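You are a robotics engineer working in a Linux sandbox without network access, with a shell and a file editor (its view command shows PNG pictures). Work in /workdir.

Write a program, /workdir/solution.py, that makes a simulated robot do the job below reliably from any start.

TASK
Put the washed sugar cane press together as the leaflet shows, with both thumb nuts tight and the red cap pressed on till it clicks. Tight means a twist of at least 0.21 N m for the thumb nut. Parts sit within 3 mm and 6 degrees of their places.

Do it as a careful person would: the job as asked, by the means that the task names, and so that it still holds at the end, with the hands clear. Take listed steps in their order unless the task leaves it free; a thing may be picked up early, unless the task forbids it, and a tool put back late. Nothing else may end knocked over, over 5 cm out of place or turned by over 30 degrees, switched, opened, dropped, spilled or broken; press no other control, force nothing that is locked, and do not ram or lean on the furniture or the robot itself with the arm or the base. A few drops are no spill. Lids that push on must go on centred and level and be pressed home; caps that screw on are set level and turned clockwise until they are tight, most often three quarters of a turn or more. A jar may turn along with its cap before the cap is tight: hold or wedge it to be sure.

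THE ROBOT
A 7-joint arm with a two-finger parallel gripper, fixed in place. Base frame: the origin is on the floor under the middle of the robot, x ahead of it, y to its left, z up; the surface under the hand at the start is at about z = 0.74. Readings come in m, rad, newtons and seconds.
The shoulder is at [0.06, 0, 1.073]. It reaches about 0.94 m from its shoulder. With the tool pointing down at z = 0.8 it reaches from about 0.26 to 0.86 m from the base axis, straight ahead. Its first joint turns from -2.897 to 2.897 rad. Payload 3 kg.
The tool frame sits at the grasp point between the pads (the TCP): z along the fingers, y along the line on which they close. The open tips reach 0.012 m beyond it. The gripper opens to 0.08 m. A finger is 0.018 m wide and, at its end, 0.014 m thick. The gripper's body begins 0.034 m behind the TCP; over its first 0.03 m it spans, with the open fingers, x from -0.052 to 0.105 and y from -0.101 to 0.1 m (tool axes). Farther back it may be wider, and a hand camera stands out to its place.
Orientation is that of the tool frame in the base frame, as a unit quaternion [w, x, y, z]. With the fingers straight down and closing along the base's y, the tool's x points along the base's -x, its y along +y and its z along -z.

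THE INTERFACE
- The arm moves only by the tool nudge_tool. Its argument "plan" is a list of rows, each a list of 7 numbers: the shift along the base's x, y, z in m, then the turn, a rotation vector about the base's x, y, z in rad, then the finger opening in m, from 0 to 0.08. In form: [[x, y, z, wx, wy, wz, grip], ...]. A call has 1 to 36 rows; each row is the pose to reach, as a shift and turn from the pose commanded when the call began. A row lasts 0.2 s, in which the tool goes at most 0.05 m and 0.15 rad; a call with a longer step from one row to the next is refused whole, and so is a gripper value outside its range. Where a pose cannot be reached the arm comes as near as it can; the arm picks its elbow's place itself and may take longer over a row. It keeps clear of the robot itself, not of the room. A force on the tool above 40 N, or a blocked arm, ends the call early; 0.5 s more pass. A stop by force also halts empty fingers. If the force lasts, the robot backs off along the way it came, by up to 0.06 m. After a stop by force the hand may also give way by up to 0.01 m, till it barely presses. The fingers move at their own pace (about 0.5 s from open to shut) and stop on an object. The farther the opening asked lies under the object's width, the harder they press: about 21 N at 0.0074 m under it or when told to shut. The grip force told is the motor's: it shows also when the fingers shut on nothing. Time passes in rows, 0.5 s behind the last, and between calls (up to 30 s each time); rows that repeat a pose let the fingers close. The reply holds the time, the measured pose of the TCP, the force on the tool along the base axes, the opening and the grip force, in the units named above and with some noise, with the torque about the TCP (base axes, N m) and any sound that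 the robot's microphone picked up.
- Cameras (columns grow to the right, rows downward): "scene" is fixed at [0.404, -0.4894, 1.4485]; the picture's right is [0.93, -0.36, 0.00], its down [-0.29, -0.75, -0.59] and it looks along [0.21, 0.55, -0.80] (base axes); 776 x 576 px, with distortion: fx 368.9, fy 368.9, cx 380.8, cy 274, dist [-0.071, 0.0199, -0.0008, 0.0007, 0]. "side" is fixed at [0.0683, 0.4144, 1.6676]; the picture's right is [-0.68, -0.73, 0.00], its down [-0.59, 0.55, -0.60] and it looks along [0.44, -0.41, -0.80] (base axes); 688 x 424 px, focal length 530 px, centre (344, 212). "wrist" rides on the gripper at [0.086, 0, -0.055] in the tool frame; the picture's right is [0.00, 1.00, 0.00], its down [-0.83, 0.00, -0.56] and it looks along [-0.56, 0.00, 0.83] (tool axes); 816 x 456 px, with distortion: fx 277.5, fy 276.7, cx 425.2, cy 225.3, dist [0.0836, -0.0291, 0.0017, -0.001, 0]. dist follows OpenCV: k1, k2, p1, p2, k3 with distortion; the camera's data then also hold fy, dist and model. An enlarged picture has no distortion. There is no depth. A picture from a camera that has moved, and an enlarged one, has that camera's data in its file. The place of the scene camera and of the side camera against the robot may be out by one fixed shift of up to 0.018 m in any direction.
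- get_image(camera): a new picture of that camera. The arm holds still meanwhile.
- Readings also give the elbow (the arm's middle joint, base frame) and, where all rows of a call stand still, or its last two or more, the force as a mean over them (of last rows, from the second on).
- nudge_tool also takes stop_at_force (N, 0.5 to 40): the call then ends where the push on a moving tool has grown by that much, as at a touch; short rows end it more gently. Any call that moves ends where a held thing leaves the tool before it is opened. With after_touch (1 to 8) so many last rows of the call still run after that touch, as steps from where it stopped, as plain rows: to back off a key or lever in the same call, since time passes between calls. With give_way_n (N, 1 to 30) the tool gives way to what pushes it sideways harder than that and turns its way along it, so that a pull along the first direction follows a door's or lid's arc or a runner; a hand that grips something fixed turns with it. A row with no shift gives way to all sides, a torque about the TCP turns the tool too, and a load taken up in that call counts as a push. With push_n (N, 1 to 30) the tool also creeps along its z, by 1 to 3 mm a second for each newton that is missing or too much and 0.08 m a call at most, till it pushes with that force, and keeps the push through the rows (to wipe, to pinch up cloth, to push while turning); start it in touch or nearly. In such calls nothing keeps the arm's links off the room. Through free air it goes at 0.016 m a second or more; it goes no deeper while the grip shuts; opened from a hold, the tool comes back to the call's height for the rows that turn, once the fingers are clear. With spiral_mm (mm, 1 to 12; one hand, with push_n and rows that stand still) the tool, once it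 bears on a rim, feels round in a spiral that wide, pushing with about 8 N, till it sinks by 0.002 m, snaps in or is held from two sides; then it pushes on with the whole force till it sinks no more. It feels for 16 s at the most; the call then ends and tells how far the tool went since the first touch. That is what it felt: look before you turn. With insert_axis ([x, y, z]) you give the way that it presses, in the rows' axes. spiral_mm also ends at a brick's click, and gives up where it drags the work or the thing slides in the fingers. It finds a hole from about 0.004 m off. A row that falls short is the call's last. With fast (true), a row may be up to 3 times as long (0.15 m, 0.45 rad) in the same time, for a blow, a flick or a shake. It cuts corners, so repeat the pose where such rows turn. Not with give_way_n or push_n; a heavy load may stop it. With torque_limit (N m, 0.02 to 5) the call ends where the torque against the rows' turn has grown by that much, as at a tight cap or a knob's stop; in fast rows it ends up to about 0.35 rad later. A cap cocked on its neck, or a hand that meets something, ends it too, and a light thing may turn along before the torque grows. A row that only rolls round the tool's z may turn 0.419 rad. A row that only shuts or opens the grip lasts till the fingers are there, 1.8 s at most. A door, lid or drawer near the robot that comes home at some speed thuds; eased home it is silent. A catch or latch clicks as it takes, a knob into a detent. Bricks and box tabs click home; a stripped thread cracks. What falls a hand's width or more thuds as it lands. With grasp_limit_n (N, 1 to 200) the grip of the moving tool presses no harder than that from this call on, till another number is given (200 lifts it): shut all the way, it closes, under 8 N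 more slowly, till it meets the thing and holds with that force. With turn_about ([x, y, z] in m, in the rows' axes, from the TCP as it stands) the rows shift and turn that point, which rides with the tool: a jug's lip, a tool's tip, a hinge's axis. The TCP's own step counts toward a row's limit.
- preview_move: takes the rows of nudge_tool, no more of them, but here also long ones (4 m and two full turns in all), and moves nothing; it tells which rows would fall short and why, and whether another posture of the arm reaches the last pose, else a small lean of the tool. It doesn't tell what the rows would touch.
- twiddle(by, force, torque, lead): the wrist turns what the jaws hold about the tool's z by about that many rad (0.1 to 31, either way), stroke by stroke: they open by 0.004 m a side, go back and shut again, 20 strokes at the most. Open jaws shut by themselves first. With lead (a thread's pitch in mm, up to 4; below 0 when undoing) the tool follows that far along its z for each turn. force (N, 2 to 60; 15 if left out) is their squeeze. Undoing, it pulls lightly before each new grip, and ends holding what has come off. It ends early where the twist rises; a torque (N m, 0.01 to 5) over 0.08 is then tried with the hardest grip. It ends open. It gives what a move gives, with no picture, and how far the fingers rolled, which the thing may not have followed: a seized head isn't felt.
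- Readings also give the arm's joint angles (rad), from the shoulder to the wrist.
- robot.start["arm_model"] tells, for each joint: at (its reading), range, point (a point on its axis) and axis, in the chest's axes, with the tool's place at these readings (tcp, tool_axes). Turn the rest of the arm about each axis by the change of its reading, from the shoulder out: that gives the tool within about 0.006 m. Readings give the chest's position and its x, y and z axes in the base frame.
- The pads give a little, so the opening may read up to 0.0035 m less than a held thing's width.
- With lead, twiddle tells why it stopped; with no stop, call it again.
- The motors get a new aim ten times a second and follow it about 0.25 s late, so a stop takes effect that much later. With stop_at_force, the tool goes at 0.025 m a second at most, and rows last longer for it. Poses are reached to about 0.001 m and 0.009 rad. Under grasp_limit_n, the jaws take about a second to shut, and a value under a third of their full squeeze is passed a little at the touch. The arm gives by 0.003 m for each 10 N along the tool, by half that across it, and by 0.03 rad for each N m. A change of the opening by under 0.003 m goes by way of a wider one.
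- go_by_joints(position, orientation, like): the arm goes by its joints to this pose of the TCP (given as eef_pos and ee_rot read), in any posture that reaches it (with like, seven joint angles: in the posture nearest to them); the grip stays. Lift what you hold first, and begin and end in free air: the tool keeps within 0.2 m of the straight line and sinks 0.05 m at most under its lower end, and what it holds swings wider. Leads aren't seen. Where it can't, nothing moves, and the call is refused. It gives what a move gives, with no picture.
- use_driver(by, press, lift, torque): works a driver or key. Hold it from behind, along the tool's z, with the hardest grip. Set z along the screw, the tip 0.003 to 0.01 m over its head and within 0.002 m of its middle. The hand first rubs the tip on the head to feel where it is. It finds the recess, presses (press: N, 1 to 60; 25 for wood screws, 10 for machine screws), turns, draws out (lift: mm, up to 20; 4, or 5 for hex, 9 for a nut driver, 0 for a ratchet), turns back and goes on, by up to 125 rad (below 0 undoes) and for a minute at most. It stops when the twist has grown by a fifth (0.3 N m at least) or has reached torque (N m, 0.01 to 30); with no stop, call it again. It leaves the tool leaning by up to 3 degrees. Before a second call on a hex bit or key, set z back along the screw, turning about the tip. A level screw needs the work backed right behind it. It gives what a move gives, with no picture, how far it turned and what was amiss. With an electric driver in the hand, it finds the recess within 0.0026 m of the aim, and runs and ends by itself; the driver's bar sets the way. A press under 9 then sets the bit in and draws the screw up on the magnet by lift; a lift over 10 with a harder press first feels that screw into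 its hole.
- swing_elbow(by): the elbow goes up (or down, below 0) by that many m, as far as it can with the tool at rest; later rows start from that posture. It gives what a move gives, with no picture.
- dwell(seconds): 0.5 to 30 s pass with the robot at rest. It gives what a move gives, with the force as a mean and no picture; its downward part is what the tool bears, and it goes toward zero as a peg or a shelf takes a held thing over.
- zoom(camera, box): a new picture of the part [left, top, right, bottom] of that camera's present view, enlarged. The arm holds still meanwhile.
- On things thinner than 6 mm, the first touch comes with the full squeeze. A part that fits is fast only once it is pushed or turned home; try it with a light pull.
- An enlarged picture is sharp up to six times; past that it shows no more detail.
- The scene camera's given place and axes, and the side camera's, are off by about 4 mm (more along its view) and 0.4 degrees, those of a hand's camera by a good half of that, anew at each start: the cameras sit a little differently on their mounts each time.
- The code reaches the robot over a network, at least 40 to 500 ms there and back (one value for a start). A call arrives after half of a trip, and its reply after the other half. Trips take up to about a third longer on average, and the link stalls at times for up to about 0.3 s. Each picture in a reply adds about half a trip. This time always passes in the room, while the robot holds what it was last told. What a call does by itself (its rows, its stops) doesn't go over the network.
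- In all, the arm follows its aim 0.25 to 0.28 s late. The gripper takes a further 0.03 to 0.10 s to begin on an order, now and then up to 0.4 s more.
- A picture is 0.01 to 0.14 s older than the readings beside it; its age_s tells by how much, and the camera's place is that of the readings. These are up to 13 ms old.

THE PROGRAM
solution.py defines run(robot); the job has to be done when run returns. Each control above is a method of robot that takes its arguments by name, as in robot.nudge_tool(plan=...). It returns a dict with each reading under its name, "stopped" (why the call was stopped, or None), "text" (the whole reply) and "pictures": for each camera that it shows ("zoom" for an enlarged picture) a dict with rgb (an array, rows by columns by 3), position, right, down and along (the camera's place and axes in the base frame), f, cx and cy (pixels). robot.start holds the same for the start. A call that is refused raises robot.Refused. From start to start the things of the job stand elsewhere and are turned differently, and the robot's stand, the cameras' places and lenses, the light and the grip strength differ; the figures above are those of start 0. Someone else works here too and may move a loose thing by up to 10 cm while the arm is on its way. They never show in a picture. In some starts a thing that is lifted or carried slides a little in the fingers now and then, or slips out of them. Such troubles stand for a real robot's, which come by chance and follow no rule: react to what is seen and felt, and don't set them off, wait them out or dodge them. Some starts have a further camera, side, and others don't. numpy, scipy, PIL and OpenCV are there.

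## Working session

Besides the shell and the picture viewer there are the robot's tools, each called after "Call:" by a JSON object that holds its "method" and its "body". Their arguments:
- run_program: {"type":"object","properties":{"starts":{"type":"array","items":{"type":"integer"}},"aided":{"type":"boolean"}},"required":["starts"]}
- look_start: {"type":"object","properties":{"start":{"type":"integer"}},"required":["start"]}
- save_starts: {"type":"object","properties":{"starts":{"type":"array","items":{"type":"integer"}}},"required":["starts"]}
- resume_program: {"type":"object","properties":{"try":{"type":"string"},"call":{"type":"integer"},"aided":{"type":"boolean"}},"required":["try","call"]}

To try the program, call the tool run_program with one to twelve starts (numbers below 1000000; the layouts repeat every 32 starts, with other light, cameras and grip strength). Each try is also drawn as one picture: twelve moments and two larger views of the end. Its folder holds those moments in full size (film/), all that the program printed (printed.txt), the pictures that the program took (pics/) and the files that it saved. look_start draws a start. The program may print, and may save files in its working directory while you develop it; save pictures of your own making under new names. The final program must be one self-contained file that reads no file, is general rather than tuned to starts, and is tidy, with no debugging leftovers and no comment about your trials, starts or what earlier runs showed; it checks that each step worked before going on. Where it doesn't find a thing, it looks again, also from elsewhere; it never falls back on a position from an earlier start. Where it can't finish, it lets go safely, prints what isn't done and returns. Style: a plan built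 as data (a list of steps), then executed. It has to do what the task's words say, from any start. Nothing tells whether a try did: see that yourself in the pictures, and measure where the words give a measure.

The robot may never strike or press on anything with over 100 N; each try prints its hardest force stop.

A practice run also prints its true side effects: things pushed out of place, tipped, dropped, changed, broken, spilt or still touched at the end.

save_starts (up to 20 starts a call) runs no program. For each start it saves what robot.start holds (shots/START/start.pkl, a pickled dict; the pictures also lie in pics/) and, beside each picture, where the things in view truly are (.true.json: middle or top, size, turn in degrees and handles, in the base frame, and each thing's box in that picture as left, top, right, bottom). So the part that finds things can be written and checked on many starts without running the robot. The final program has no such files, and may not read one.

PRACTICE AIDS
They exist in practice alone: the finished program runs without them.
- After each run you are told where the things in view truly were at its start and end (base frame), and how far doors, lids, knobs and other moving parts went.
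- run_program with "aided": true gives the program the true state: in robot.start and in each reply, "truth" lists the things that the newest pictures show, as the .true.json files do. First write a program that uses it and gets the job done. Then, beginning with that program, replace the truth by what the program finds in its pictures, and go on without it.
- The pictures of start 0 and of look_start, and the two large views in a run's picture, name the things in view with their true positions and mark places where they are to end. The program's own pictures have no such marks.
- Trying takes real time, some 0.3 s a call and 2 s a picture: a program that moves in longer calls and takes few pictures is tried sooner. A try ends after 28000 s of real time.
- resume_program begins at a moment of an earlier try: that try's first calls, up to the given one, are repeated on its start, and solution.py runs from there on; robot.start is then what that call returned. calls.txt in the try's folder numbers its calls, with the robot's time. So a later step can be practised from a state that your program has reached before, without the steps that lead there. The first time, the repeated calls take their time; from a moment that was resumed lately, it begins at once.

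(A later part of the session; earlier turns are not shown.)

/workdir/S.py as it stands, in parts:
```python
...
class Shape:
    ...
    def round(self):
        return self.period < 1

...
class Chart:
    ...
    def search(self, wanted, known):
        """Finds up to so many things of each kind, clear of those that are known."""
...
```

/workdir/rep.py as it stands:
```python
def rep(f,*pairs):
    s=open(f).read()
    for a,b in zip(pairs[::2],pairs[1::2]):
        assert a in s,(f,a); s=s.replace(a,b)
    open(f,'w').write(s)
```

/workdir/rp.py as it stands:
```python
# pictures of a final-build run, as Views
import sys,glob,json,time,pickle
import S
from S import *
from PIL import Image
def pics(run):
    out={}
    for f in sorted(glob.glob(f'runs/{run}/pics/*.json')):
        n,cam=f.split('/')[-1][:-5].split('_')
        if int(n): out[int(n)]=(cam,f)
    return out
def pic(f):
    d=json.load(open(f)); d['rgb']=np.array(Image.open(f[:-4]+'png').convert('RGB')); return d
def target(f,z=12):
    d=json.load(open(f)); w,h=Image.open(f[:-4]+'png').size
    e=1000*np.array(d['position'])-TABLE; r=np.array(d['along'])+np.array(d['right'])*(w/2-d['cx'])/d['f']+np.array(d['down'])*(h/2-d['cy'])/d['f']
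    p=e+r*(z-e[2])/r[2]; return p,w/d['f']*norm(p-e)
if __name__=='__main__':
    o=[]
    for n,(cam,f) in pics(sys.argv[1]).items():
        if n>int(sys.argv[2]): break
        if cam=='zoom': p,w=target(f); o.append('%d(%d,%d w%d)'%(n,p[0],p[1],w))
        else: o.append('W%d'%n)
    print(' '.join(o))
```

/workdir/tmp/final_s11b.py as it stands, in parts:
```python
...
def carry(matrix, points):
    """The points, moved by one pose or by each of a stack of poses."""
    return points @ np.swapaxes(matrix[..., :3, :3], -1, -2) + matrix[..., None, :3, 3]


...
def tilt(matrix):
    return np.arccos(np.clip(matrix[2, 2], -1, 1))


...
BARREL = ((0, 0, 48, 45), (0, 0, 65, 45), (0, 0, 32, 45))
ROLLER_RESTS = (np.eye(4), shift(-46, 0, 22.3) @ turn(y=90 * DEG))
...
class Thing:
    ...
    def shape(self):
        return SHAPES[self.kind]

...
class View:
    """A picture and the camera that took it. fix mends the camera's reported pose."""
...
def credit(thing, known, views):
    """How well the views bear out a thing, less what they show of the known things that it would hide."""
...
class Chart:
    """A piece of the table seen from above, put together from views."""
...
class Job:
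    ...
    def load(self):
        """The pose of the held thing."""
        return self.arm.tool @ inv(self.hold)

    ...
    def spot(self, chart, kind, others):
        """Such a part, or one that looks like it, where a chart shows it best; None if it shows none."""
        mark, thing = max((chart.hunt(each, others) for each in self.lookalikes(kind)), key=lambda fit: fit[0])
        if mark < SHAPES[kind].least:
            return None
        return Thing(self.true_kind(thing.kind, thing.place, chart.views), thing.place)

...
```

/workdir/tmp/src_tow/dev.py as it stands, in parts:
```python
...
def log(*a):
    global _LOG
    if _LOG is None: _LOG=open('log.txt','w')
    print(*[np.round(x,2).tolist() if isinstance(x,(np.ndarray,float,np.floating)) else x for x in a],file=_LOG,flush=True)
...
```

```bash
cd /workdir && grep -n "def trace_hunt" -A10 src/dev.py; for r in 021 022 023 024 025 026 027 030; do for d in runs/${r}_start*; do [ -f $d/log.txt ] && grep -h -i "hunt" $d/log.txt | grep roller | sed "s|^|$(basename $d) |"; done; done > tmp/hunts.txt; wc -l tmp/hunts.txt; cut -c1-150 tmp/hunts.txt | head -130; sed -n 296,312p src/p6_job.py; grep -n "roller" -B1 -A6 src/p1_geometry.py | sed -n 1,60p
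```

```text
55:def trace_hunt(chart,fits,known):
56-    HUNTS.append(fits)
57-    if 'job' not in _STATE: return
58-    _STATE['hunts']=n=_STATE.get('hunts',0)+1; fits=sorted(fits[1:],key=lambda f:-f[0])
59-    log('  hunt%d'%n,*['%s %.2f %s'%(t.kind,m,ps(t.place)) for m,t in fits[:2]])
60-    keep('hunt%d'%n,dict(frame=chart.frame,cells=(chart.cells[0,0],chart.cells[-1,-1]),known=[(t.kind,t.place,t.fixed) for t in known],fits=[(m,t.kind,t.place) for m,t in fits],views=[dict(rgb=cv2.imencode('.png',v.rgb)[1],view={k:x for k,x in vars(v).items() if k in('reported','pose','focal','centre','lens','size')},gap=80) for v in chart.views]))
61-    if fits: cv2.imwrite('hunt%d.jpg'%n,overlay(chart.views,fits[0][1]))
62-def overlay(views,t,size=260):
63-    out=[]
64-    for v in views:
65-        c=carry(t.place,t.shape.middle[None])[0]; k=size/(2.9*t.shape.size*v.scale(c)); p0=v.project(c)
157 tmp/hunts.txt
021_start24   hunt1 short roller 0.15 (512.4 403.1 101.4 yaw 148.2 tilt 122.9) short roller 0.14 (468.6 410.2 44.8 yaw 43.8 tilt 27.3)
021_start24   hunt2 long roller 0.14 (468.9 410.1 45.0 yaw 43.9 tilt 27.1) long roller 0.13 (473.7 412.7 48.6 yaw 42.8 tilt 27.9)
021_start24   hunt3 short roller 0.52 (214.7 653.6 22.9 yaw 56.1 tilt 90.0) short roller 0.52 (214.7 653.6 22.9 yaw 56.1 tilt 90.1)
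021_start24   hunt4 long roller 0.47 (214.7 653.6 22.8 yaw 56.0 tilt 89.9) long roller 0.47 (214.7 653.6 22.8 yaw 56.0 tilt 90.0)
021_start24   hunt5 short roller 0.50 (46.7 586.3 21.9 yaw 70.1 tilt 89.6) short roller 0.50 (46.6 586.3 21.9 yaw 70.1 tilt 89.5)
021_start24   hunt6 long roller 0.45 (46.7 586.3 21.9 yaw 70.1 tilt 89.5) long roller 0.44 (46.7 586.3 21.9 yaw 70.0 tilt 89.5)
021_start24   hunt7 short roller 0.49 (52.4 577.6 21.8 yaw 69.8 tilt 89.8) short roller 0.49 (52.4 577.5 21.9 yaw 69.8 tilt 89.8)
021_start24   hunt8 long roller 0.43 (52.4 577.6 21.8 yaw 69.7 tilt 89.6) long roller 0.43 (52.4 577.6 21.8 yaw 69.7 tilt 89.6)
021_start24   hunt9 short roller 0.49 (52.4 577.0 23.3 yaw 72.1 tilt 91.3) short roller 0.48 (52.3 577.1 22.5 yaw 71.5 tilt 90.3)
021_start24   hunt10 long roller 0.42 (52.6 576.9 23.3 yaw 72.1 tilt 91.4) long roller 0.42 (52.4 577.0 23.2 yaw 72.0 tilt 91.1)
021_start24   hunt11 short roller 0.48 (48.1 585.6 -0.0 yaw 45.0 tilt 0.3) short roller 0.48 (48.1 585.6 -0.0 yaw 45.0 tilt 0.3)
021_start24   hunt12 long roller 0.40 (48.1 585.6 0.2 yaw 45.0 tilt 0.2) long roller 0.40 (48.1 585.6 0.2 yaw 45.0 tilt 0.2)
021_start27   hunt1 long roller 0.19 (490.7 362.4 110.1 yaw 155.7 tilt 151.6) long roller 0.18 (486.3 368.6 100.3 yaw 126.9 tilt 139.6)
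021_start27   hunt2 long roller 0.56 (-4.9 648.3 23.0 yaw 63.9 tilt 90.0) long roller 0.56 (-4.9 648.3 23.0 yaw 63.9 tilt 90.0)
021_start27   hunt3 long roller 0.20 (549.8 383.0 -0.0 yaw 45.6 tilt 26.0) long roller 0.18 (541.9 373.0 0.7 yaw 45.9 tilt 17.3)
021_start27   hunt4 long roller 0.59 (-30.7 662.0 22.0 yaw 25.6 tilt 89.8) long roller 0.59 (-30.7 662.0 22.0 yaw 25.6 tilt 89.8)
021_start27   hunt5 long roller 0.53 (-7.5 686.8 22.3 yaw 90.3 tilt 89.7) long roller 0.52 (-7.4 686.8 22.4 yaw 90.3 tilt 89.8)
021_start27   hunt6 long roller 0.50 (-7.6 686.5 0.2 yaw 45.0 tilt 0.1) long roller 0.50 (-7.6 686.5 0.2 yaw 45.0 tilt 0.1)
021_start27   hunt7 long roller 0.19 (544.5 379.3 7.4 yaw 47.8 tilt 28.2) long roller 0.14 (492.2 362.3 99.2 yaw 160.5 tilt 144.5)
021_start27   hunt8 long roller 0.60 (40.8 664.2 22.8 yaw 60.6 tilt 90.0) long roller 0.60 (40.8 664.2 22.7 yaw 60.6 tilt 90.0)
021_start27   hunt9 long roller 0.57 (-9.6 685.9 22.3 yaw 90.1 tilt 89.8) long roller 0.57 (-9.6 685.9 22.3 yaw 90.1 tilt 89.8)
021_start27   hunt10 long roller 0.54 (-7.6 686.3 0.7 yaw 45.0 tilt 0.1) long roller 0.54 (-7.6 686.3 0.7 yaw 45.0 tilt 0.1)
022_start106   hunt19 long roller 0.14 (417.0 350.1 44.1 yaw 41.6 tilt 26.9) long roller 0.12 (366.1 304.8 43.0 yaw 52.7 tilt 42.8)
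022_start106   hunt20 long roller 0.16 (1074.0 57.1 33.6 yaw 160.3 tilt 111.4) long roller 0.15 (1154.6 99.9 1.9 yaw 73.5 tilt 70.1)
022_start106   hunt21 long roller 0.08 (455.4 235.2 146.2 yaw 159.3 tilt 144.9) long roller 0.07 (455.3 232.8 143.0 yaw 158.9 tilt 142.4)
022_start106   hunt22 long roller 0.14 (414.2 351.6 44.7 yaw 41.7 tilt 27.2) long roller 0.12 (485.5 178.5 42.8 yaw 37.4 tilt 41.8)
022_start106   hunt23 long roller 0.13 (487.7 188.7 40.9 yaw 40.7 tilt 33.2) long roller 0.07 (454.8 234.5 146.8 yaw 159.2 tilt 144.5)
022_start106   hunt24 long roller 0.16 (404.3 349.1 40.3 yaw 41.8 tilt 27.3) long roller 0.13 (362.7 305.3 44.0 yaw 53.1 tilt 44.0)
022_start106   hunt25 long roller 0.14 (486.2 188.4 40.7 yaw 40.0 tilt 33.2) long roller 0.08 (454.9 232.4 143.6 yaw 158.9 tilt 142.2)
022_start106   hunt26 long roller 0.16 (403.6 348.6 39.8 yaw 41.9 tilt 27.1) long roller 0.12 (483.7 180.3 46.2 yaw 36.2 tilt 44.7)
022_start106   hunt27 long roller 0.07 (454.7 232.5 143.4 yaw 158.8 tilt 142.1) long roller 0.04 (450.7 236.2 141.4 yaw 156.7 tilt 138.9)
022_start106   hunt28 long roller 0.13 (482.6 180.0 45.9 yaw 35.2 tilt 45.6) long roller 0.12 (404.3 348.3 40.1 yaw 41.9 tilt 25.9)
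022_start106   hunt29 long roller 0.15 (487.2 187.7 39.2 yaw 40.0 tilt 33.4) long roller 0.09 (454.9 234.8 146.8 yaw 159.1 tilt 144.5)
024_start156   hunt19 short roller 0.15 (361.6 373.0 46.0 yaw 55.0 tilt 47.6) short roller 0.15 (442.1 400.2 107.7 yaw 149.2 tilt 125.1)
024_start156   hunt20 long roller 0.12 (482.2 256.5 43.9 yaw 31.4 tilt 52.3) long roller 0.12 (490.9 253.0 43.7 yaw 34.3 tilt 52.0)
024_start156   hunt22 short roller 0.47 (185.8 518.4 0.0 yaw 44.9 tilt 0.3) short roller 0.47 (185.8 518.4 0.0 yaw 44.9 tilt 0.3)
024_start156   hunt23 long roller 0.40 (185.8 518.4 0.3 yaw 44.9 tilt 0.3) long roller 0.30 (181.2 518.2 1.4 yaw 44.9 tilt 3.9)
027_start160   hunt1 short roller 0.54 (561.0 481.1 22.2 yaw -30.3 tilt 89.5) short roller 0.40 (514.1 401.7 23.0 yaw -30.7 tilt 90.4)
027_start160   hunt2 long roller 0.49 (560.8 480.8 22.2 yaw -30.3 tilt 89.4) long roller 0.48 (560.8 480.9 22.2 yaw -30.3 tilt 89.4)
027_start160   hunt3 short roller 0.17 (589.1 52.1 45.9 yaw -4.3 tilt 29.2) short roller 0.16 (580.9 58.4 44.1 yaw -2.8 tilt 28.7)
027_start160   hunt4 long roller 0.16 (576.4 59.1 42.1 yaw -2.1 tilt 27.3) long roller 0.15 (591.0 51.0 40.1 yaw -4.3 tilt 26.9)
027_start160   hunt5 short roller 0.54 (616.9 477.9 22.6 yaw 25.8 tilt 89.7) short roller 0.41 (576.7 560.5 22.2 yaw 25.5 tilt 89.2)
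027_start160   hunt6 long roller 0.46 (616.9 478.0 22.5 yaw 25.8 tilt 89.5) long roller 0.39 (576.7 560.5 22.2 yaw 25.5 tilt 89.2)
027_start160   hunt7 short roller 0.48 (481.6 482.1 22.4 yaw 67.7 tilt 89.4) short roller 0.23 (481.1 486.6 15.4 yaw 32.7 tilt 78.4)
027_start160   hunt8 long roller 0.41 (481.5 482.1 22.6 yaw 67.9 tilt 89.4) long roller 0.41 (481.5 482.1 22.6 yaw 67.9 tilt 89.4)
027_start160   hunt9 short roller 0.25 (659.4 -86.3 78.2 yaw 89.1 tilt 135.9) short roller 0.25 (656.9 -83.7 83.2 yaw 89.4 tilt 136.4)
027_start160   hunt10 long roller 0.22 (664.2 -64.6 86.7 yaw 44.0 tilt 135.8) long roller 0.20 (718.3 -128.9 3.1 yaw 9.5 tilt 43.9)
027_start160   hunt11 short roller 0.49 (473.2 482.3 23.1 yaw 74.3 tilt 89.7) short roller 0.49 (473.2 482.3 23.1 yaw 74.2 tilt 89.7)
027_start160   hunt12 long roller 0.43 (473.2 482.3 23.1 yaw 73.8 tilt 89.6) long roller 0.43 (473.2 482.3 23.1 yaw 74.1 tilt 89.6)
027_start160   hunt13 short roller 0.44 (421.6 443.0 -0.2 yaw -0.1 tilt 0.4) short roller 0.44 (421.6 443.0 -0.2 yaw -0.1 tilt 0.4)
027_start160   hunt14 long roller 0.37 (421.6 443.1 -0.0 yaw -0.1 tilt 0.4) long roller 0.37 (421.6 443.1 -0.0 yaw -0.1 tilt 0.4)
027_start161   hunt9 short roller 0.57 (468.2 419.5 46.6 yaw 44.9 tilt 0.2) short roller 0.57 (468.2 419.5 46.6 yaw 44.9 tilt 0.2)
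027_start161   hunt10 long roller 0.49 (467.7 419.6 46.7 yaw 44.9 tilt 0.6) long roller 0.49 (467.7 419.6 46.7 yaw 44.9 tilt 0.6)
027_start161   hunt11 short roller 0.16 (570.3 429.1 -0.4 yaw 51.4 tilt 35.9) short roller 0.16 (358.4 383.7 41.7 yaw 54.0 tilt 43.9)
027_start161   hunt12 long roller 0.16 (579.3 422.7 -3.0 yaw 53.5 tilt 46.4) long roller 0.16 (567.1 426.0 9.6 yaw 53.9 tilt 45.4)
027_start161   hunt13 short roller 0.45 (51.3 624.6 0.2 yaw 44.9 tilt 0.5) short roller 0.44 (51.3 624.6 0.3 yaw 44.9 tilt 0.6)
027_start161   hunt14 long roller 0.38 (51.3 624.6 0.4 yaw 44.9 tilt 0.6) long roller 0.30 (54.5 626.2 0.3 yaw 44.9 tilt 2.6)
027_start161   hunt15 short roller 0.42 (477.6 556.7 -0.0 yaw 44.9 tilt 0.3) short roller 0.33 (475.9 558.6 0.4 yaw 44.8 tilt 2.5)
027_start161   hunt16 long roller 0.49 (477.6 556.6 0.4 yaw 44.9 tilt 0.3) long roller 0.28 (483.4 554.3 0.3 yaw 45.0 tilt 5.7)
027_start161   hunt17 short roller 0.44 (51.3 624.8 0.3 yaw 44.9 tilt 0.6) short roller 0.40 (53.3 625.0 -0.3 yaw 44.9 tilt 1.2)
027_start161   hunt18 long roller 0.37 (51.2 624.8 0.5 yaw 44.9 tilt 0.6) long roller 0.30 (46.5 623.9 0.9 yaw 44.9 tilt 4.3)
027_start161   hunt19 short roller 0.10 (505.4 433.4 78.2 yaw 110.4 tilt 136.6) short roller 0.10 (356.7 394.0 48.4 yaw 51.6 tilt 56.6)
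027_start161   hunt20 long roller 0.16 (490.4 256.2 37.7 yaw 40.1 tilt 34.5) long roller 0.15 (472.6 263.0 43.7 yaw 38.4 tilt 38.1)
027_start161   hunt26 short roller 0.45 (51.6 625.1 -0.2 yaw 44.9 tilt 0.3) short roller 0.45 (51.6 625.0 -0.2 yaw 44.9 tilt 0.2)
027_start161   hunt27 long roller 0.38 (51.7 625.0 0.3 yaw 44.9 tilt 0.2) long roller 0.37 (51.7 625.0 0.9 yaw 44.9 tilt 0.2)
027_start166   hunt7 long roller 0.12 (590.7 202.4 43.2 yaw -3.2 tilt 27.8) long roller 0.09 (518.7 200.1 44.8 yaw 8.7 tilt 44.1)
027_start166   hunt8 long roller 0.57 (611.3 555.9 22.9 yaw 42.3 tilt 89.9) long roller 0.57 (611.4 555.8 22.9 yaw 42.3 tilt 89.9)
027_start166   hunt9 long roller 0.52 (417.9 509.8 0.5 yaw -0.0 tilt 0.2) long roller 0.31 (424.6 510.3 0.4 yaw 0.1 tilt 5.7)
027_start167   hunt1 short roller 0.20 (233.7 523.2 45.3 yaw 52.7 tilt 42.0) short roller 0.20 (227.6 520.3 43.0 yaw 54.1 tilt 43.9)
027_start167   hunt2 long roller 0.18 (224.3 523.7 42.5 yaw 52.6 tilt 41.7) long roller 0.17 (337.1 397.8 49.2 yaw 32.4 tilt 64.7)
027_start167   hunt3 short roller 0.52 (439.0 545.0 22.9 yaw -4.8 tilt 90.1) short roller 0.52 (439.0 545.0 22.9 yaw -4.8 tilt 90.1)
027_start167   hunt4 long roller 0.45 (439.0 545.2 22.7 yaw -4.4 tilt 89.8) long roller 0.45 (439.0 545.0 22.9 yaw -4.8 tilt 90.1)
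027_start167   hunt5 short roller 0.57 (643.4 373.6 21.8 yaw 30.1 tilt 89.7) short roller 0.57 (643.4 373.6 21.8 yaw 30.0 tilt 89.7)
027_start167   hunt6 long roller 0.51 (643.3 373.8 21.7 yaw 30.3 tilt 89.3) long roller 0.51 (643.3 373.8 21.7 yaw 30.3 tilt 89.3)
027_start167   hunt7 short roller 0.48 (644.3 374.7 -0.3 yaw 45.1 tilt 0.5) short roller 0.48 (644.3 374.7 -0.3 yaw 45.1 tilt 0.5)
027_start167   hunt8 long roller 0.41 (644.2 374.8 -0.3 yaw 45.1 tilt 0.6) long roller 0.40 (644.2 374.8 -0.2 yaw 45.1 tilt 0.6)
027_start169   hunt7 short roller 0.17 (761.7 23.2 100.7 yaw -130.8 tilt 155.8) short roller 0.05 (629.2 66.7 44.4 yaw 3.1 tilt 36.4)
027_start169   hunt8 long roller 0.16 (637.1 -143.1 114.0 yaw 111.2 tilt 154.7) long roller 0.12 (632.1 -117.5 37.3 yaw -0.6 tilt 33.0)
027_start169   hunt9 short roller 0.51 (576.0 474.3 -0.4 yaw -0.1 tilt 0.1) short roller 0.50 (576.0 474.3 -0.4 yaw -0.1 tilt 0.1)
027_start169   hunt10 long roller 0.44 (576.1 474.4 -0.2 yaw -0.1 tilt 0.2) long roller 0.44 (576.1 474.4 -0.2 yaw -0.1 tilt 0.2)
027_start169   hunt11 long roller 0.59 (674.0 8.5 64.1 yaw 37.9 tilt 90.1) long roller 0.59 (674.0 8.5 64.1 yaw 37.9 tilt 90.1)
027_start169   hunt12 long roller 0.19 (1104.1 504.3 37.4 yaw -55.2 tilt 108.0) long roller 0.19 (1106.0 498.0 36.5 yaw -50.3 tilt 106.5)
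027_start169   hunt13 long roller 0.51 (542.4 42.4 0.5 yaw -0.1 tilt 0.4) long roller 0.51 (542.5 42.3 0.7 yaw -0.1 tilt 0.3)
027_start169   hunt14 long roller 0.21 (795.0 41.0 9.9 yaw -2.4 tilt 22.4) long roller 0.15 (625.6 -100.8 46.4 yaw -3.3 tilt 28.6)
027_start169   hunt15 long roller 0.55 (551.0 40.2 0.4 yaw -0.1 tilt 0.2) long roller 0.55 (550.9 40.2 0.4 yaw -0.1 tilt 0.2)
027_start170   hunt1 long roller 0.54 (414.7 283.7 62.2 yaw 19.8 tilt 89.7) long roller 0.43 (414.3 283.5 60.8 yaw 20.3 tilt 86.9)
027_start170   hunt2 long roller 0.23 (566.4 109.4 18.4 yaw 92.7 tilt 84.6) long roller 0.22 (568.1 108.1 18.8 yaw 92.4 tilt 85.8)
027_start170   hunt3 long roller 0.18 (501.6 241.7 154.1 yaw -65.2 tilt 153.1) long roller 0.18 (501.6 241.5 154.0 yaw -65.3 tilt 153.3)
027_start170   hunt4 long roller 0.56 (480.4 94.9 23.0 yaw 98.9 tilt 89.9) long roller 0.56 (480.4 94.9 23.0 yaw 98.9 tilt 89.9)
027_start170   hunt5 long roller 0.18 (488.4 186.2 43.5 yaw 39.2 tilt 36.7) long roller 0.15 (490.9 183.3 44.9 yaw 39.4 tilt 37.3)
027_start170   hunt6 long roller 0.57 (471.0 92.5 22.7 yaw 98.4 tilt 89.8) long roller 0.57 (471.0 92.5 22.7 yaw 98.4 tilt 89.8)
027_start170   hunt7 long roller 0.56 (473.2 21.6 -0.3 yaw 45.0 tilt 0.1) long roller 0.56 (473.2 21.6 -0.3 yaw 45.0 tilt 0.1)
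027_start171   hunt1 short roller 0.60 (329.8 469.9 21.8 yaw 17.8 tilt 86.5) short roller 0.60 (329.8 469.9 21.8 yaw 18.0 tilt 86.6)
027_start171   hunt2 long roller 0.54 (329.8 469.9 21.7 yaw 17.8 tilt 86.5) long roller 0.54 (329.8 469.9 21.8 yaw 18.0 tilt 86.6)
027_start171   hunt3 short roller 0.07 (398.6 265.4 44.0 yaw 34.9 tilt 47.3) short roller 0.07 (408.3 275.5 45.6 yaw 34.8 tilt 44.4)
027_start171   hunt4 long roller 0.17 (438.9 318.4 152.5 yaw -64.6 tilt 149.8) long roller 0.12 (455.2 307.6 153.1 yaw -145.0 tilt 150.7)
027_start171   hunt5 short roller 0.52 (212.3 361.7 0.1 yaw 45.1 tilt 0.2) short roller 0.51 (212.3 361.7 0.0 yaw 45.1 tilt 0.3)
027_start171   hunt6 long roller 0.44 (212.3 361.7 0.2 yaw 45.1 tilt 0.2) long roller 0.44 (212.3 361.7 0.2 yaw 45.1 tilt 0.2)
027_start171   hunt7 short roller 0.56 (249.6 452.0 22.8 yaw 56.1 tilt 89.8) short roller 0.56 (249.6 452.0 22.8 yaw 56.1 tilt 89.8)
027_start171   hunt8 long roller 0.50 (249.5 452.1 22.5 yaw 56.1 tilt 89.3) long roller 0.40 (172.7 503.3 23.4 yaw 56.4 tilt 90.5)
027_start171   hunt9 short roller 0.52 (204.6 459.8 0.1 yaw 45.1 tilt 0.6) short roller 0.51 (204.8 459.7 0.1 yaw 45.1 tilt 0.4)
027_start171   hunt10 long roller 0.45 (204.7 460.1 0.1 yaw 45.1 tilt 0.6) long roller 0.45 (204.7 460.2 0.1 yaw 45.1 tilt 0.7)
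027_start173   hunt27 short roller 0.57 (539.1 -15.4 73.0 yaw 31.5 tilt 97.5) short roller 0.56 (539.1 -15.4 73.0 yaw 30.7 tilt 97.5)
027_start173   hunt28 long roller 0.57 (637.2 -2.8 1.5 yaw 0.1 tilt 0.2) long roller 0.50 (539.0 -15.5 73.2 yaw 31.5 tilt 97.7)
027_start173   hunt29 short roller 0.50 (637.4 -3.0 -0.4 yaw 0.1 tilt 0.3) short roller 0.49 (637.4 -3.0 -0.4 yaw 0.1 tilt 0.3)
027_start173   hunt30 long roller 0.55 (637.5 -3.0 -0.2 yaw 0.1 tilt 0.2) long roller 0.55 (637.5 -3.0 -0.2 yaw 0.1 tilt 0.2)
027_start173   hunt31 short roller 0.46 (425.6 158.1 -0.5 yaw 0.1 tilt 0.3) short roller 0.46 (425.6 158.1 -0.5 yaw 0.1 tilt 0.3)
027_start174   hunt1 short roller 0.64 (501.1 526.3 46.4 yaw 44.8 tilt 0.6) short roller 0.64 (501.1 526.3 46.4 yaw 44.8 tilt 0.6)
027_start174   hunt2 long roller 0.54 (501.2 526.3 46.5 yaw 44.8 tilt 0.5) long roller 0.54 (501.2 526.3 46.6 yaw 44.8 tilt 0.5)
027_start174   hunt3 short roller 0.11 (533.2 362.8 41.4 yaw 43.7 tilt 44.2) short roller 0.08 (531.5 364.5 44.2 yaw 43.7 tilt 46.0)
027_start174   hunt4 long roller 0.16 (555.5 418.1 144.1 yaw -101.7 tilt 143.7) long roller 0.16 (510.2 363.3 45.3 yaw 42.4 tilt 26.5)
027_start174   hunt5 short roller 0.49 (452.1 312.8 0.0 yaw 44.9 tilt 0.6) short roller 0.38 (453.0 314.4 -0.1 yaw 44.8 tilt 1.5)
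027_start174   hunt6 long roller 0.41 (452.1 312.7 0.3 yaw 44.8 tilt 0.6) long roller 0.28 (457.2 310.8 0.3 yaw 44.9 tilt 4.3)
027_start174   hunt7 short roller 0.44 (343.2 363.4 0.0 yaw 44.8 tilt 0.8) short roller 0.44 (343.1 363.5 0.0 yaw 44.8 tilt 0.8)
027_start174   hunt8 long roller 0.52 (343.5 363.2 0.0 yaw 44.8 tilt 0.3) long roller 0.52 (343.5 363.2 0.0 yaw 44.8 tilt 0.3)
027_start174   hunt9 short roller 0.49 (452.3 312.7 0.4 yaw 44.8 tilt 0.5) short roller 0.49 (452.2 312.7 0.5 yaw 44.8 tilt 0.6)
027_start174   hunt10 long roller 0.40 (452.2 312.7 0.7 yaw 44.8 tilt 0.7) long roller 0.34 (454.4 311.4 -0.3 yaw 44.8 tilt 1.6)
027_start175   hunt1 short roller 0.17 (519.4 2.2 42.9 yaw 9.6 tilt 45.0) short roller 0.16 (529.6 20.0 43.2 yaw 5.8 tilt 42.5)
027_start175   hunt2 long roller 0.15 (524.0 -157.8 43.5 yaw -5.0 tilt 34.6) long roller 0.15 (518.4 -158.8 48.0 yaw -6.3 tilt 37.9)
027_start175   hunt3 short roller 0.63 (791.7 476.0 23.5 yaw 64.5 tilt 90.4) short roller 0.63 (791.8 476.0 23.5 yaw 64.4 tilt 90.4)
027_start175   hunt4 long roller 0.54 (791.9 476.1 23.4 yaw 63.9 tilt 90.3) long roller 0.54 (791.9 476.1 23.4 yaw 63.9 tilt 90.3)
027_start175   hunt5 short roller 0.17 (531.0 21.0 39.9 yaw 1.3 tilt 41.3) short roller -0.03 (536.2 -90.9 121.0 yaw 87.8 tilt 133.6)
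027_start175   hunt6 long roller 0.02 (542.4 -90.7 148.3 yaw 27.0 tilt 144.0) long roller -0.06 (540.5 -80.5 117.8 yaw 53.2 tilt 123.9)
027_start175   hunt7 short roller 0.63 (791.5 476.1 23.4 yaw 64.3 tilt 90.4) short roller 0.63 (791.5 476.1 23.4 yaw 64.3 tilt 90.4)
027_start175   hunt8 long roller 0.54 (791.5 476.1 23.4 yaw 64.0 tilt 90.3) long roller 0.54 (791.5 476.1 23.4 yaw 64.2 tilt 90.3)
027_start175   hunt9 short roller 0.17 (520.0 2.2 43.5 yaw 9.0 tilt 44.1) short roller 0.14 (517.2 8.4 45.2 yaw 11.6 tilt 52.2)
027_start175   hunt10 long roller 0.16 (518.7 -157.7 46.3 yaw -6.2 tilt 37.3) long roller 0.16 (524.1 -158.2 43.1 yaw -5.0 tilt 34.7)
027_start175   hunt11 short roller 0.61 (791.5 476.1 23.7 yaw 64.4 tilt 90.4) short roller 0.61 (791.5 476.1 23.7 yaw 64.4 tilt 90.4)
027_start175   hunt12 long roller 0.53 (791.5 476.2 23.6 yaw 63.8 tilt 90.2) long roller 0.53 (791.5 476.2 23.6 yaw 63.8 tilt 90.2)
027_start175   hunt13 short roller 0.04 (550.6 -52.0 118.7 yaw 31.5 tilt 133.7) short roller 0.00 (539.3 -88.8 125.3 yaw 88.2 tilt 134.2)
                places = grid_of(start, tool, span(6 * step, step), (0,), span(9 * step, step),
                                 [turn(y=lean * DEG) for lean in span(12 * step, 2)])
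                fits.append((start, *best_fit(shape, places, [view], step, (3, 0.3, 2, 0.005, 0.06, spin),
                                              inv(start) @ tool, screens)))
            start, place, support = max(fits, key=lambda fit: fit[2])
            if support > 0.68:
                break
        log('   twins', *[fit[2] for fit in fits])  #D
        trace_fit('hold', view, shape, start, place, support, tool)  #D
        if support < shape.least:
            return False
        sideways, _, along = tool[:3, :3].T @ (place - start)[:3, 3]
        if np.ptp(shape.core, axis=0).max() < 70 and abs(sideways) < 3.5 \
                and norm(turn_between(start, place)[:2]) < 3 * DEG:
            # One picture tells a small thing's distance less well than the grasp does.
            slid = pose((along + 0.67 * sideways) * tool[:3, 2]) @ start
            place = refine(shape, slid, [view], (0, 0, 2, 0, 0, spin), (1, 0.7, 0.5), tool, screens)[0]
311-        smooth=(0, 1), tint="gold", level=17, stations=((0, 0, 27.5, 28), (0, 0, 17, 28), (0, 0, 3, 19.6))),
312:    "short roller": Shape(
313-        [*ROLLER_SOLIDS, rod(6.2, 85.5, 107)], [*ROLLER_EDGES, ring(5.3, 106.6)], smooth=(0, 1, 2, 3),
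314-        level=70, rests=ROLLER_RESTS, steady=0, stations=((0, 0, 99, 11), *BARREL)),
315:    "long roller": Shape(
316-        [*ROLLER_SOLIDS, rod(6.2, 85.5, 115), rod(4, 115, 125)], [*ROLLER_EDGES, ring(3.5, 124.6)],
317-        smooth=(0, 1, 2, 3, 4), level=70, rests=ROLLER_RESTS, steady=0, stations=((0, 0, 102, 11), *BARREL)),
318-    "short shaft": Shape([rod(6.2, 85.5, 107)], hex_shaft(107), period=60 * DEG),
319-    "long shaft": Shape([rod(6.2, 85.5, 115), rod(4.6, 115, 125)],
320-                        [*hex_shaft(115), ring(3.5, 124.6)], period=60 * DEG),
321-    "plate": Shape(
--
351-TIPS = {
352:    "short roller": Shape([rod(5.9, 100, 107)], [ring(5.3, 106.6)]),
353:    "long roller": Shape([rod(5.9, 104, 115), rod(4, 115, 125)], [ring(3.5, 124.6), ring(5.3, 114.6)], smooth=(0, 1)),
354-}
355-
356-
357-@dataclass(eq=False)
358-class Thing:
359-    kind: str
```

```bash
cd /workdir && cat > tmp/r2.py <<'E'
import glob,re,collections
H=collections.defaultdict(list); D=collections.defaultdict(list)
for f in sorted(glob.glob('runs/02[1-7]_start*/log.txt')+glob.glob('runs/030_start*/log.txt')):
    for l in open(f):
        m=re.search(r'hunt\d+ ([a-z ]+?) (-?\d\.\d\d) \((.*?)\)',l)
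        if m: H[m[1]].append((float(m[2]),f.split('/')[1],m[3]))
        if 'hold' in l and 'roller' in l and len(D['ex'])<0: D['ex'].append(l)
for k,v in H.items():
    print(k,len(v),' '.join('%d'%round(100*a) for a,_,_ in sorted(v) if .22<a<.52))
for k in ('short roller','long roller','strainer'):
    for a in sorted(H[k]):
        if .24<a[0]<.38: print(k,a)
E
python3 tmp/r2.py; grep -n "def trace_fit" -A8 src/dev.py | cut -c1-260; grep -h " hold" runs/030_start194/log.txt | head -8 | cut -c1-200
```

```text
gear 131 23 23 24 24 25 25 26 26 26 27 28 28 28 31 32 32 32 34 34 34 35 35 35 35 36 36 39 41 41 42 43 44 45 47 47 50 50 51 51 51 51
plate 27 23 26 27 28 28 50
nut 312 23 24 24 26 26 26 27 28 29 29 30 30 32 32 32 33 33 34 34 34 35 36 36 36 36 38 39 40 42 43 43 43 44 45 45 46 46 46 46 47 47 47 47 49 49 50 50 50 50 51 51 51 51 51 51
crank 153 23 24 24 26 26 26 26 26 26 27 27 27 27 27 28 29 29 30 30 31 31 31 31 32 32 32 32 32 32 33 33 33 33 33 33 34 34 34 35 35 36 36 36 36 37 37 37 37 38 38 41 41 41 41 41 44 45 45 45 45 45 46 46 48 48 48 49 49 49 49 50 51 51 51 51 51
short roller 61 25 42 44 44 44 45 45 46 47 48 48 48 49 49 49 49 49 50 50 51
long roller 96 23 37 37 38 38 40 40 40 41 41 41 42 43 43 44 44 45 45 45 46 47 49 49 49 50 50 51 51
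cap 8 
strainer 13 34 42 48 50
bushing 309 23 23 23 25 25 25 25 26 26 26 26 27 27 27 27 28 28 28 28 28 28 29 29 29 29 29 29 30 31 32 33 34 35 35 36 36 36 38 38 38 40 40 40 40 40 40 41 41 41 41 41 41 41 41 42 42 43 43 43 43 43 43 43 43 44 44 44 44 44 44 44 44 44 45 45 45 45 45 45 45 45 45 45 45 45 45 46 46 46 46 46 46 46 46 46 46 47 47 47 47 47 47 47 47 48 48 49 49 49 49 49 50 50 50 51 51
short roller (0.25, '027_start160', '659.4 -86.3 78.2 yaw 89.1 tilt 135.9')
long roller (0.37, '027_start160', '421.6 443.1 -0.0 yaw -0.1 tilt 0.4')
long roller (0.37, '027_start161', '51.2 624.8 0.5 yaw 44.9 tilt 0.6')
strainer (0.34, '022_start101', '636.9 -60.4 37.2 yaw 1.5 tilt 20.7')
21:def trace_fit(name,view,shape,start,place,support,frame=None):
22-    _STATE['fits']+=1; n=_STATE['fits']
23-    frame=np.eye(4) if frame is None else frame; R=frame[:3,:3].T
24-    log('  fit%d %s %.2f'%(n,name,support),'d',R@(place-start)[:3,3],'rot',np.degrees(R@turn_between(start,place)).round(1),ps(place) if name=='inspect' else '')
25-    im=cv2.cvtColor(view.rgb,cv2.COLOR_RGB2BGR)
26-    for p in view.project(carry(place,sighted(shape,place,view)[:,:3])):
27-        cv2.circle(im,(int(p[0]*16),int(p[1]*16)),16,(0,0,255),-1,cv2.LINE_AA,4)
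28-    cv2.imwrite('fit%03d.jpg'%n,im)
29-    keep('fit%03d'%n,dict(name=name,rgb=cv2.imencode('.jpg',view.rgb,[1,97])[1],view={k:v for k,v in vars(view).items() if k in('reported','pose','focal','centre','lens','size')},kind=[k for k in SHAPES if SHAPES[k] is shape][0],start=start,place=place,fram
  found carton 842,-218; leaflet 696,135 L; holder 539,530; plate 442,469; crank 381,321; gear 454,-169; gear 580,-115; gear 356,120; cap 730,-114; bushing 638,-11; bushing 304,-45; bushing 589,158; n
  fit2 hold 0.93 d [-2.06, 0.1, 1.5] rot [-0.0, -1.1, -0.0] 
  fit5 hold 0.92 d [0.51, 0.16, -0.04] rot [0.2, 0.3, 0.0] 
  fit8 hold 0.94 d [0.14, 0.13, 0.2] rot [0.1, 0.3, -0.0] 
  fit11 hold 0.94 d [0.22, 0.23, 0.37] rot [0.0, 0.3, 0.0] 
  fit13 hold 0.93 d [0.25, 0.25, 0.13] rot [-0.1, 0.5, 0.0] 
  fit16 hold 0.78 d [-0.98, 0.57, 0.86] rot [-0.2, -0.3, -0.0] 
  found carton 841,-218; leaflet 700,134 L; holder 539,530; plate 442,469; crank 380,321; gear 454,-169; gear 579,-115; gear 354,120; cap 730,-114; nut 428,29; nut 515,7; short r 659,502; long ro 369,
```

```bash
cd /workdir && export OMP_NUM_THREADS=1 OPENBLAS_NUM_THREADS=1; python3 - <<'E'
from rep import rep
rep('src/p1_geometry.py',
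 "level=70, rests=ROLLER_RESTS, steady=0, stations=((0, 0, 99, 11), *BARREL)),",
 "level=70, least=0.32, rests=ROLLER_RESTS, steady=0, stations=((0, 0, 99, 11), *BARREL)),",
 "        smooth=(0, 1, 2, 3, 4), level=70, rests=ROLLER_RESTS, steady=0, stations=((0, 0, 102, 11), *BARREL)),",
 "        smooth=(0, 1, 2, 3, 4), level=70, least=0.32, rests=ROLLER_RESTS, steady=0,\n        stations=((0, 0, 102, 11), *BARREL)),")
rep('src/p6_job.py',"        if support < shape.least:\n            return False","        if support < max(shape.least, 0.43):\n            return False")
E
python3 build.py lib; cat > tmp/r3.py <<'E'
import sys; sys.path.insert(0,'.')
from rp import *
S.log=lambda *a:None
for n in ('trace_hunt','trace_offer','trace_fit'): setattr(S,n,lambda *a,**k:None)
P=pics('031_start203'); press,fix=pickle.load(open('tmp/c203.pkl','rb'))
V=lambda n:View(pic(P[n][1]),fix)
pr=Thing('press',press,fixed=True)
job=Job.__new__(Job); job.things=[pr]; job.press=pr
cases=(((339,341,344),(93,401),40),((438,442,445),(93,401),40),((373,375,377),(225,732),40),((166,168,170),(316,522),40),((404,407,410),(224,264),90))
for ns,xy,r in cases[int(sys.argv[1])::2]:
    x,y,_=carry(inv(press),np.array([[*xy,0.]]))[0]
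    ch=Chart(press,(x-r,x+r,y-r,y+r),[V(n) for n in ns])
    th=job.spot(ch,'short roller',[pr])
    print(ns,th and (th.kind,th.place[:3,3].round(),np.degrees(tilt(th.place)).round(),round(credit(th,[pr],ch.views),2)))
E
python3 tmp/r3.py 0 & python3 tmp/r3.py 1; wait; python3 build.py final; diff solution.py tmp/final_s11b.py; awk 'length>120' solution.py | wc -l; python3 -c "import solution; print('imports')"
```

```text
(438, 442, 445) ('short roller', array([ 94., 402.,   0.]), np.float64(0.0), np.float64(0.41))
(166, 168, 170) ('short roller', array([332., 471.,  22.]), np.float64(87.0), np.float64(0.54))
(339, 341, 344) ('short roller', array([ 94., 402.,   0.]), np.float64(0.0), np.float64(0.38))
(373, 375, 377) ('long roller', array([226., 733.,   0.]), np.float64(0.0), np.float64(0.43))
(404, 407, 410) None
314c314
<         level=70, least=0.32, rests=ROLLER_RESTS, steady=0, stations=((0, 0, 99, 11), *BARREL)),
---
>         level=70, rests=ROLLER_RESTS, steady=0, stations=((0, 0, 99, 11), *BARREL)),
317,318c317
<         smooth=(0, 1, 2, 3, 4), level=70, least=0.32, rests=ROLLER_RESTS, steady=0,
<         stations=((0, 0, 102, 11), *BARREL)),
---
>         smooth=(0, 1, 2, 3, 4), level=70, rests=ROLLER_RESTS, steady=0, stations=((0, 0, 102, 11), *BARREL)),
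1644c1643
<         if support < max(shape.least, 0.43):
---
>         if support < shape.least:
0
imports
```

```bash
cd /workdir && cp solution.py tmp/final_s11c.py && cp -r src src_bak_s11c
```

```text
(no output)
```

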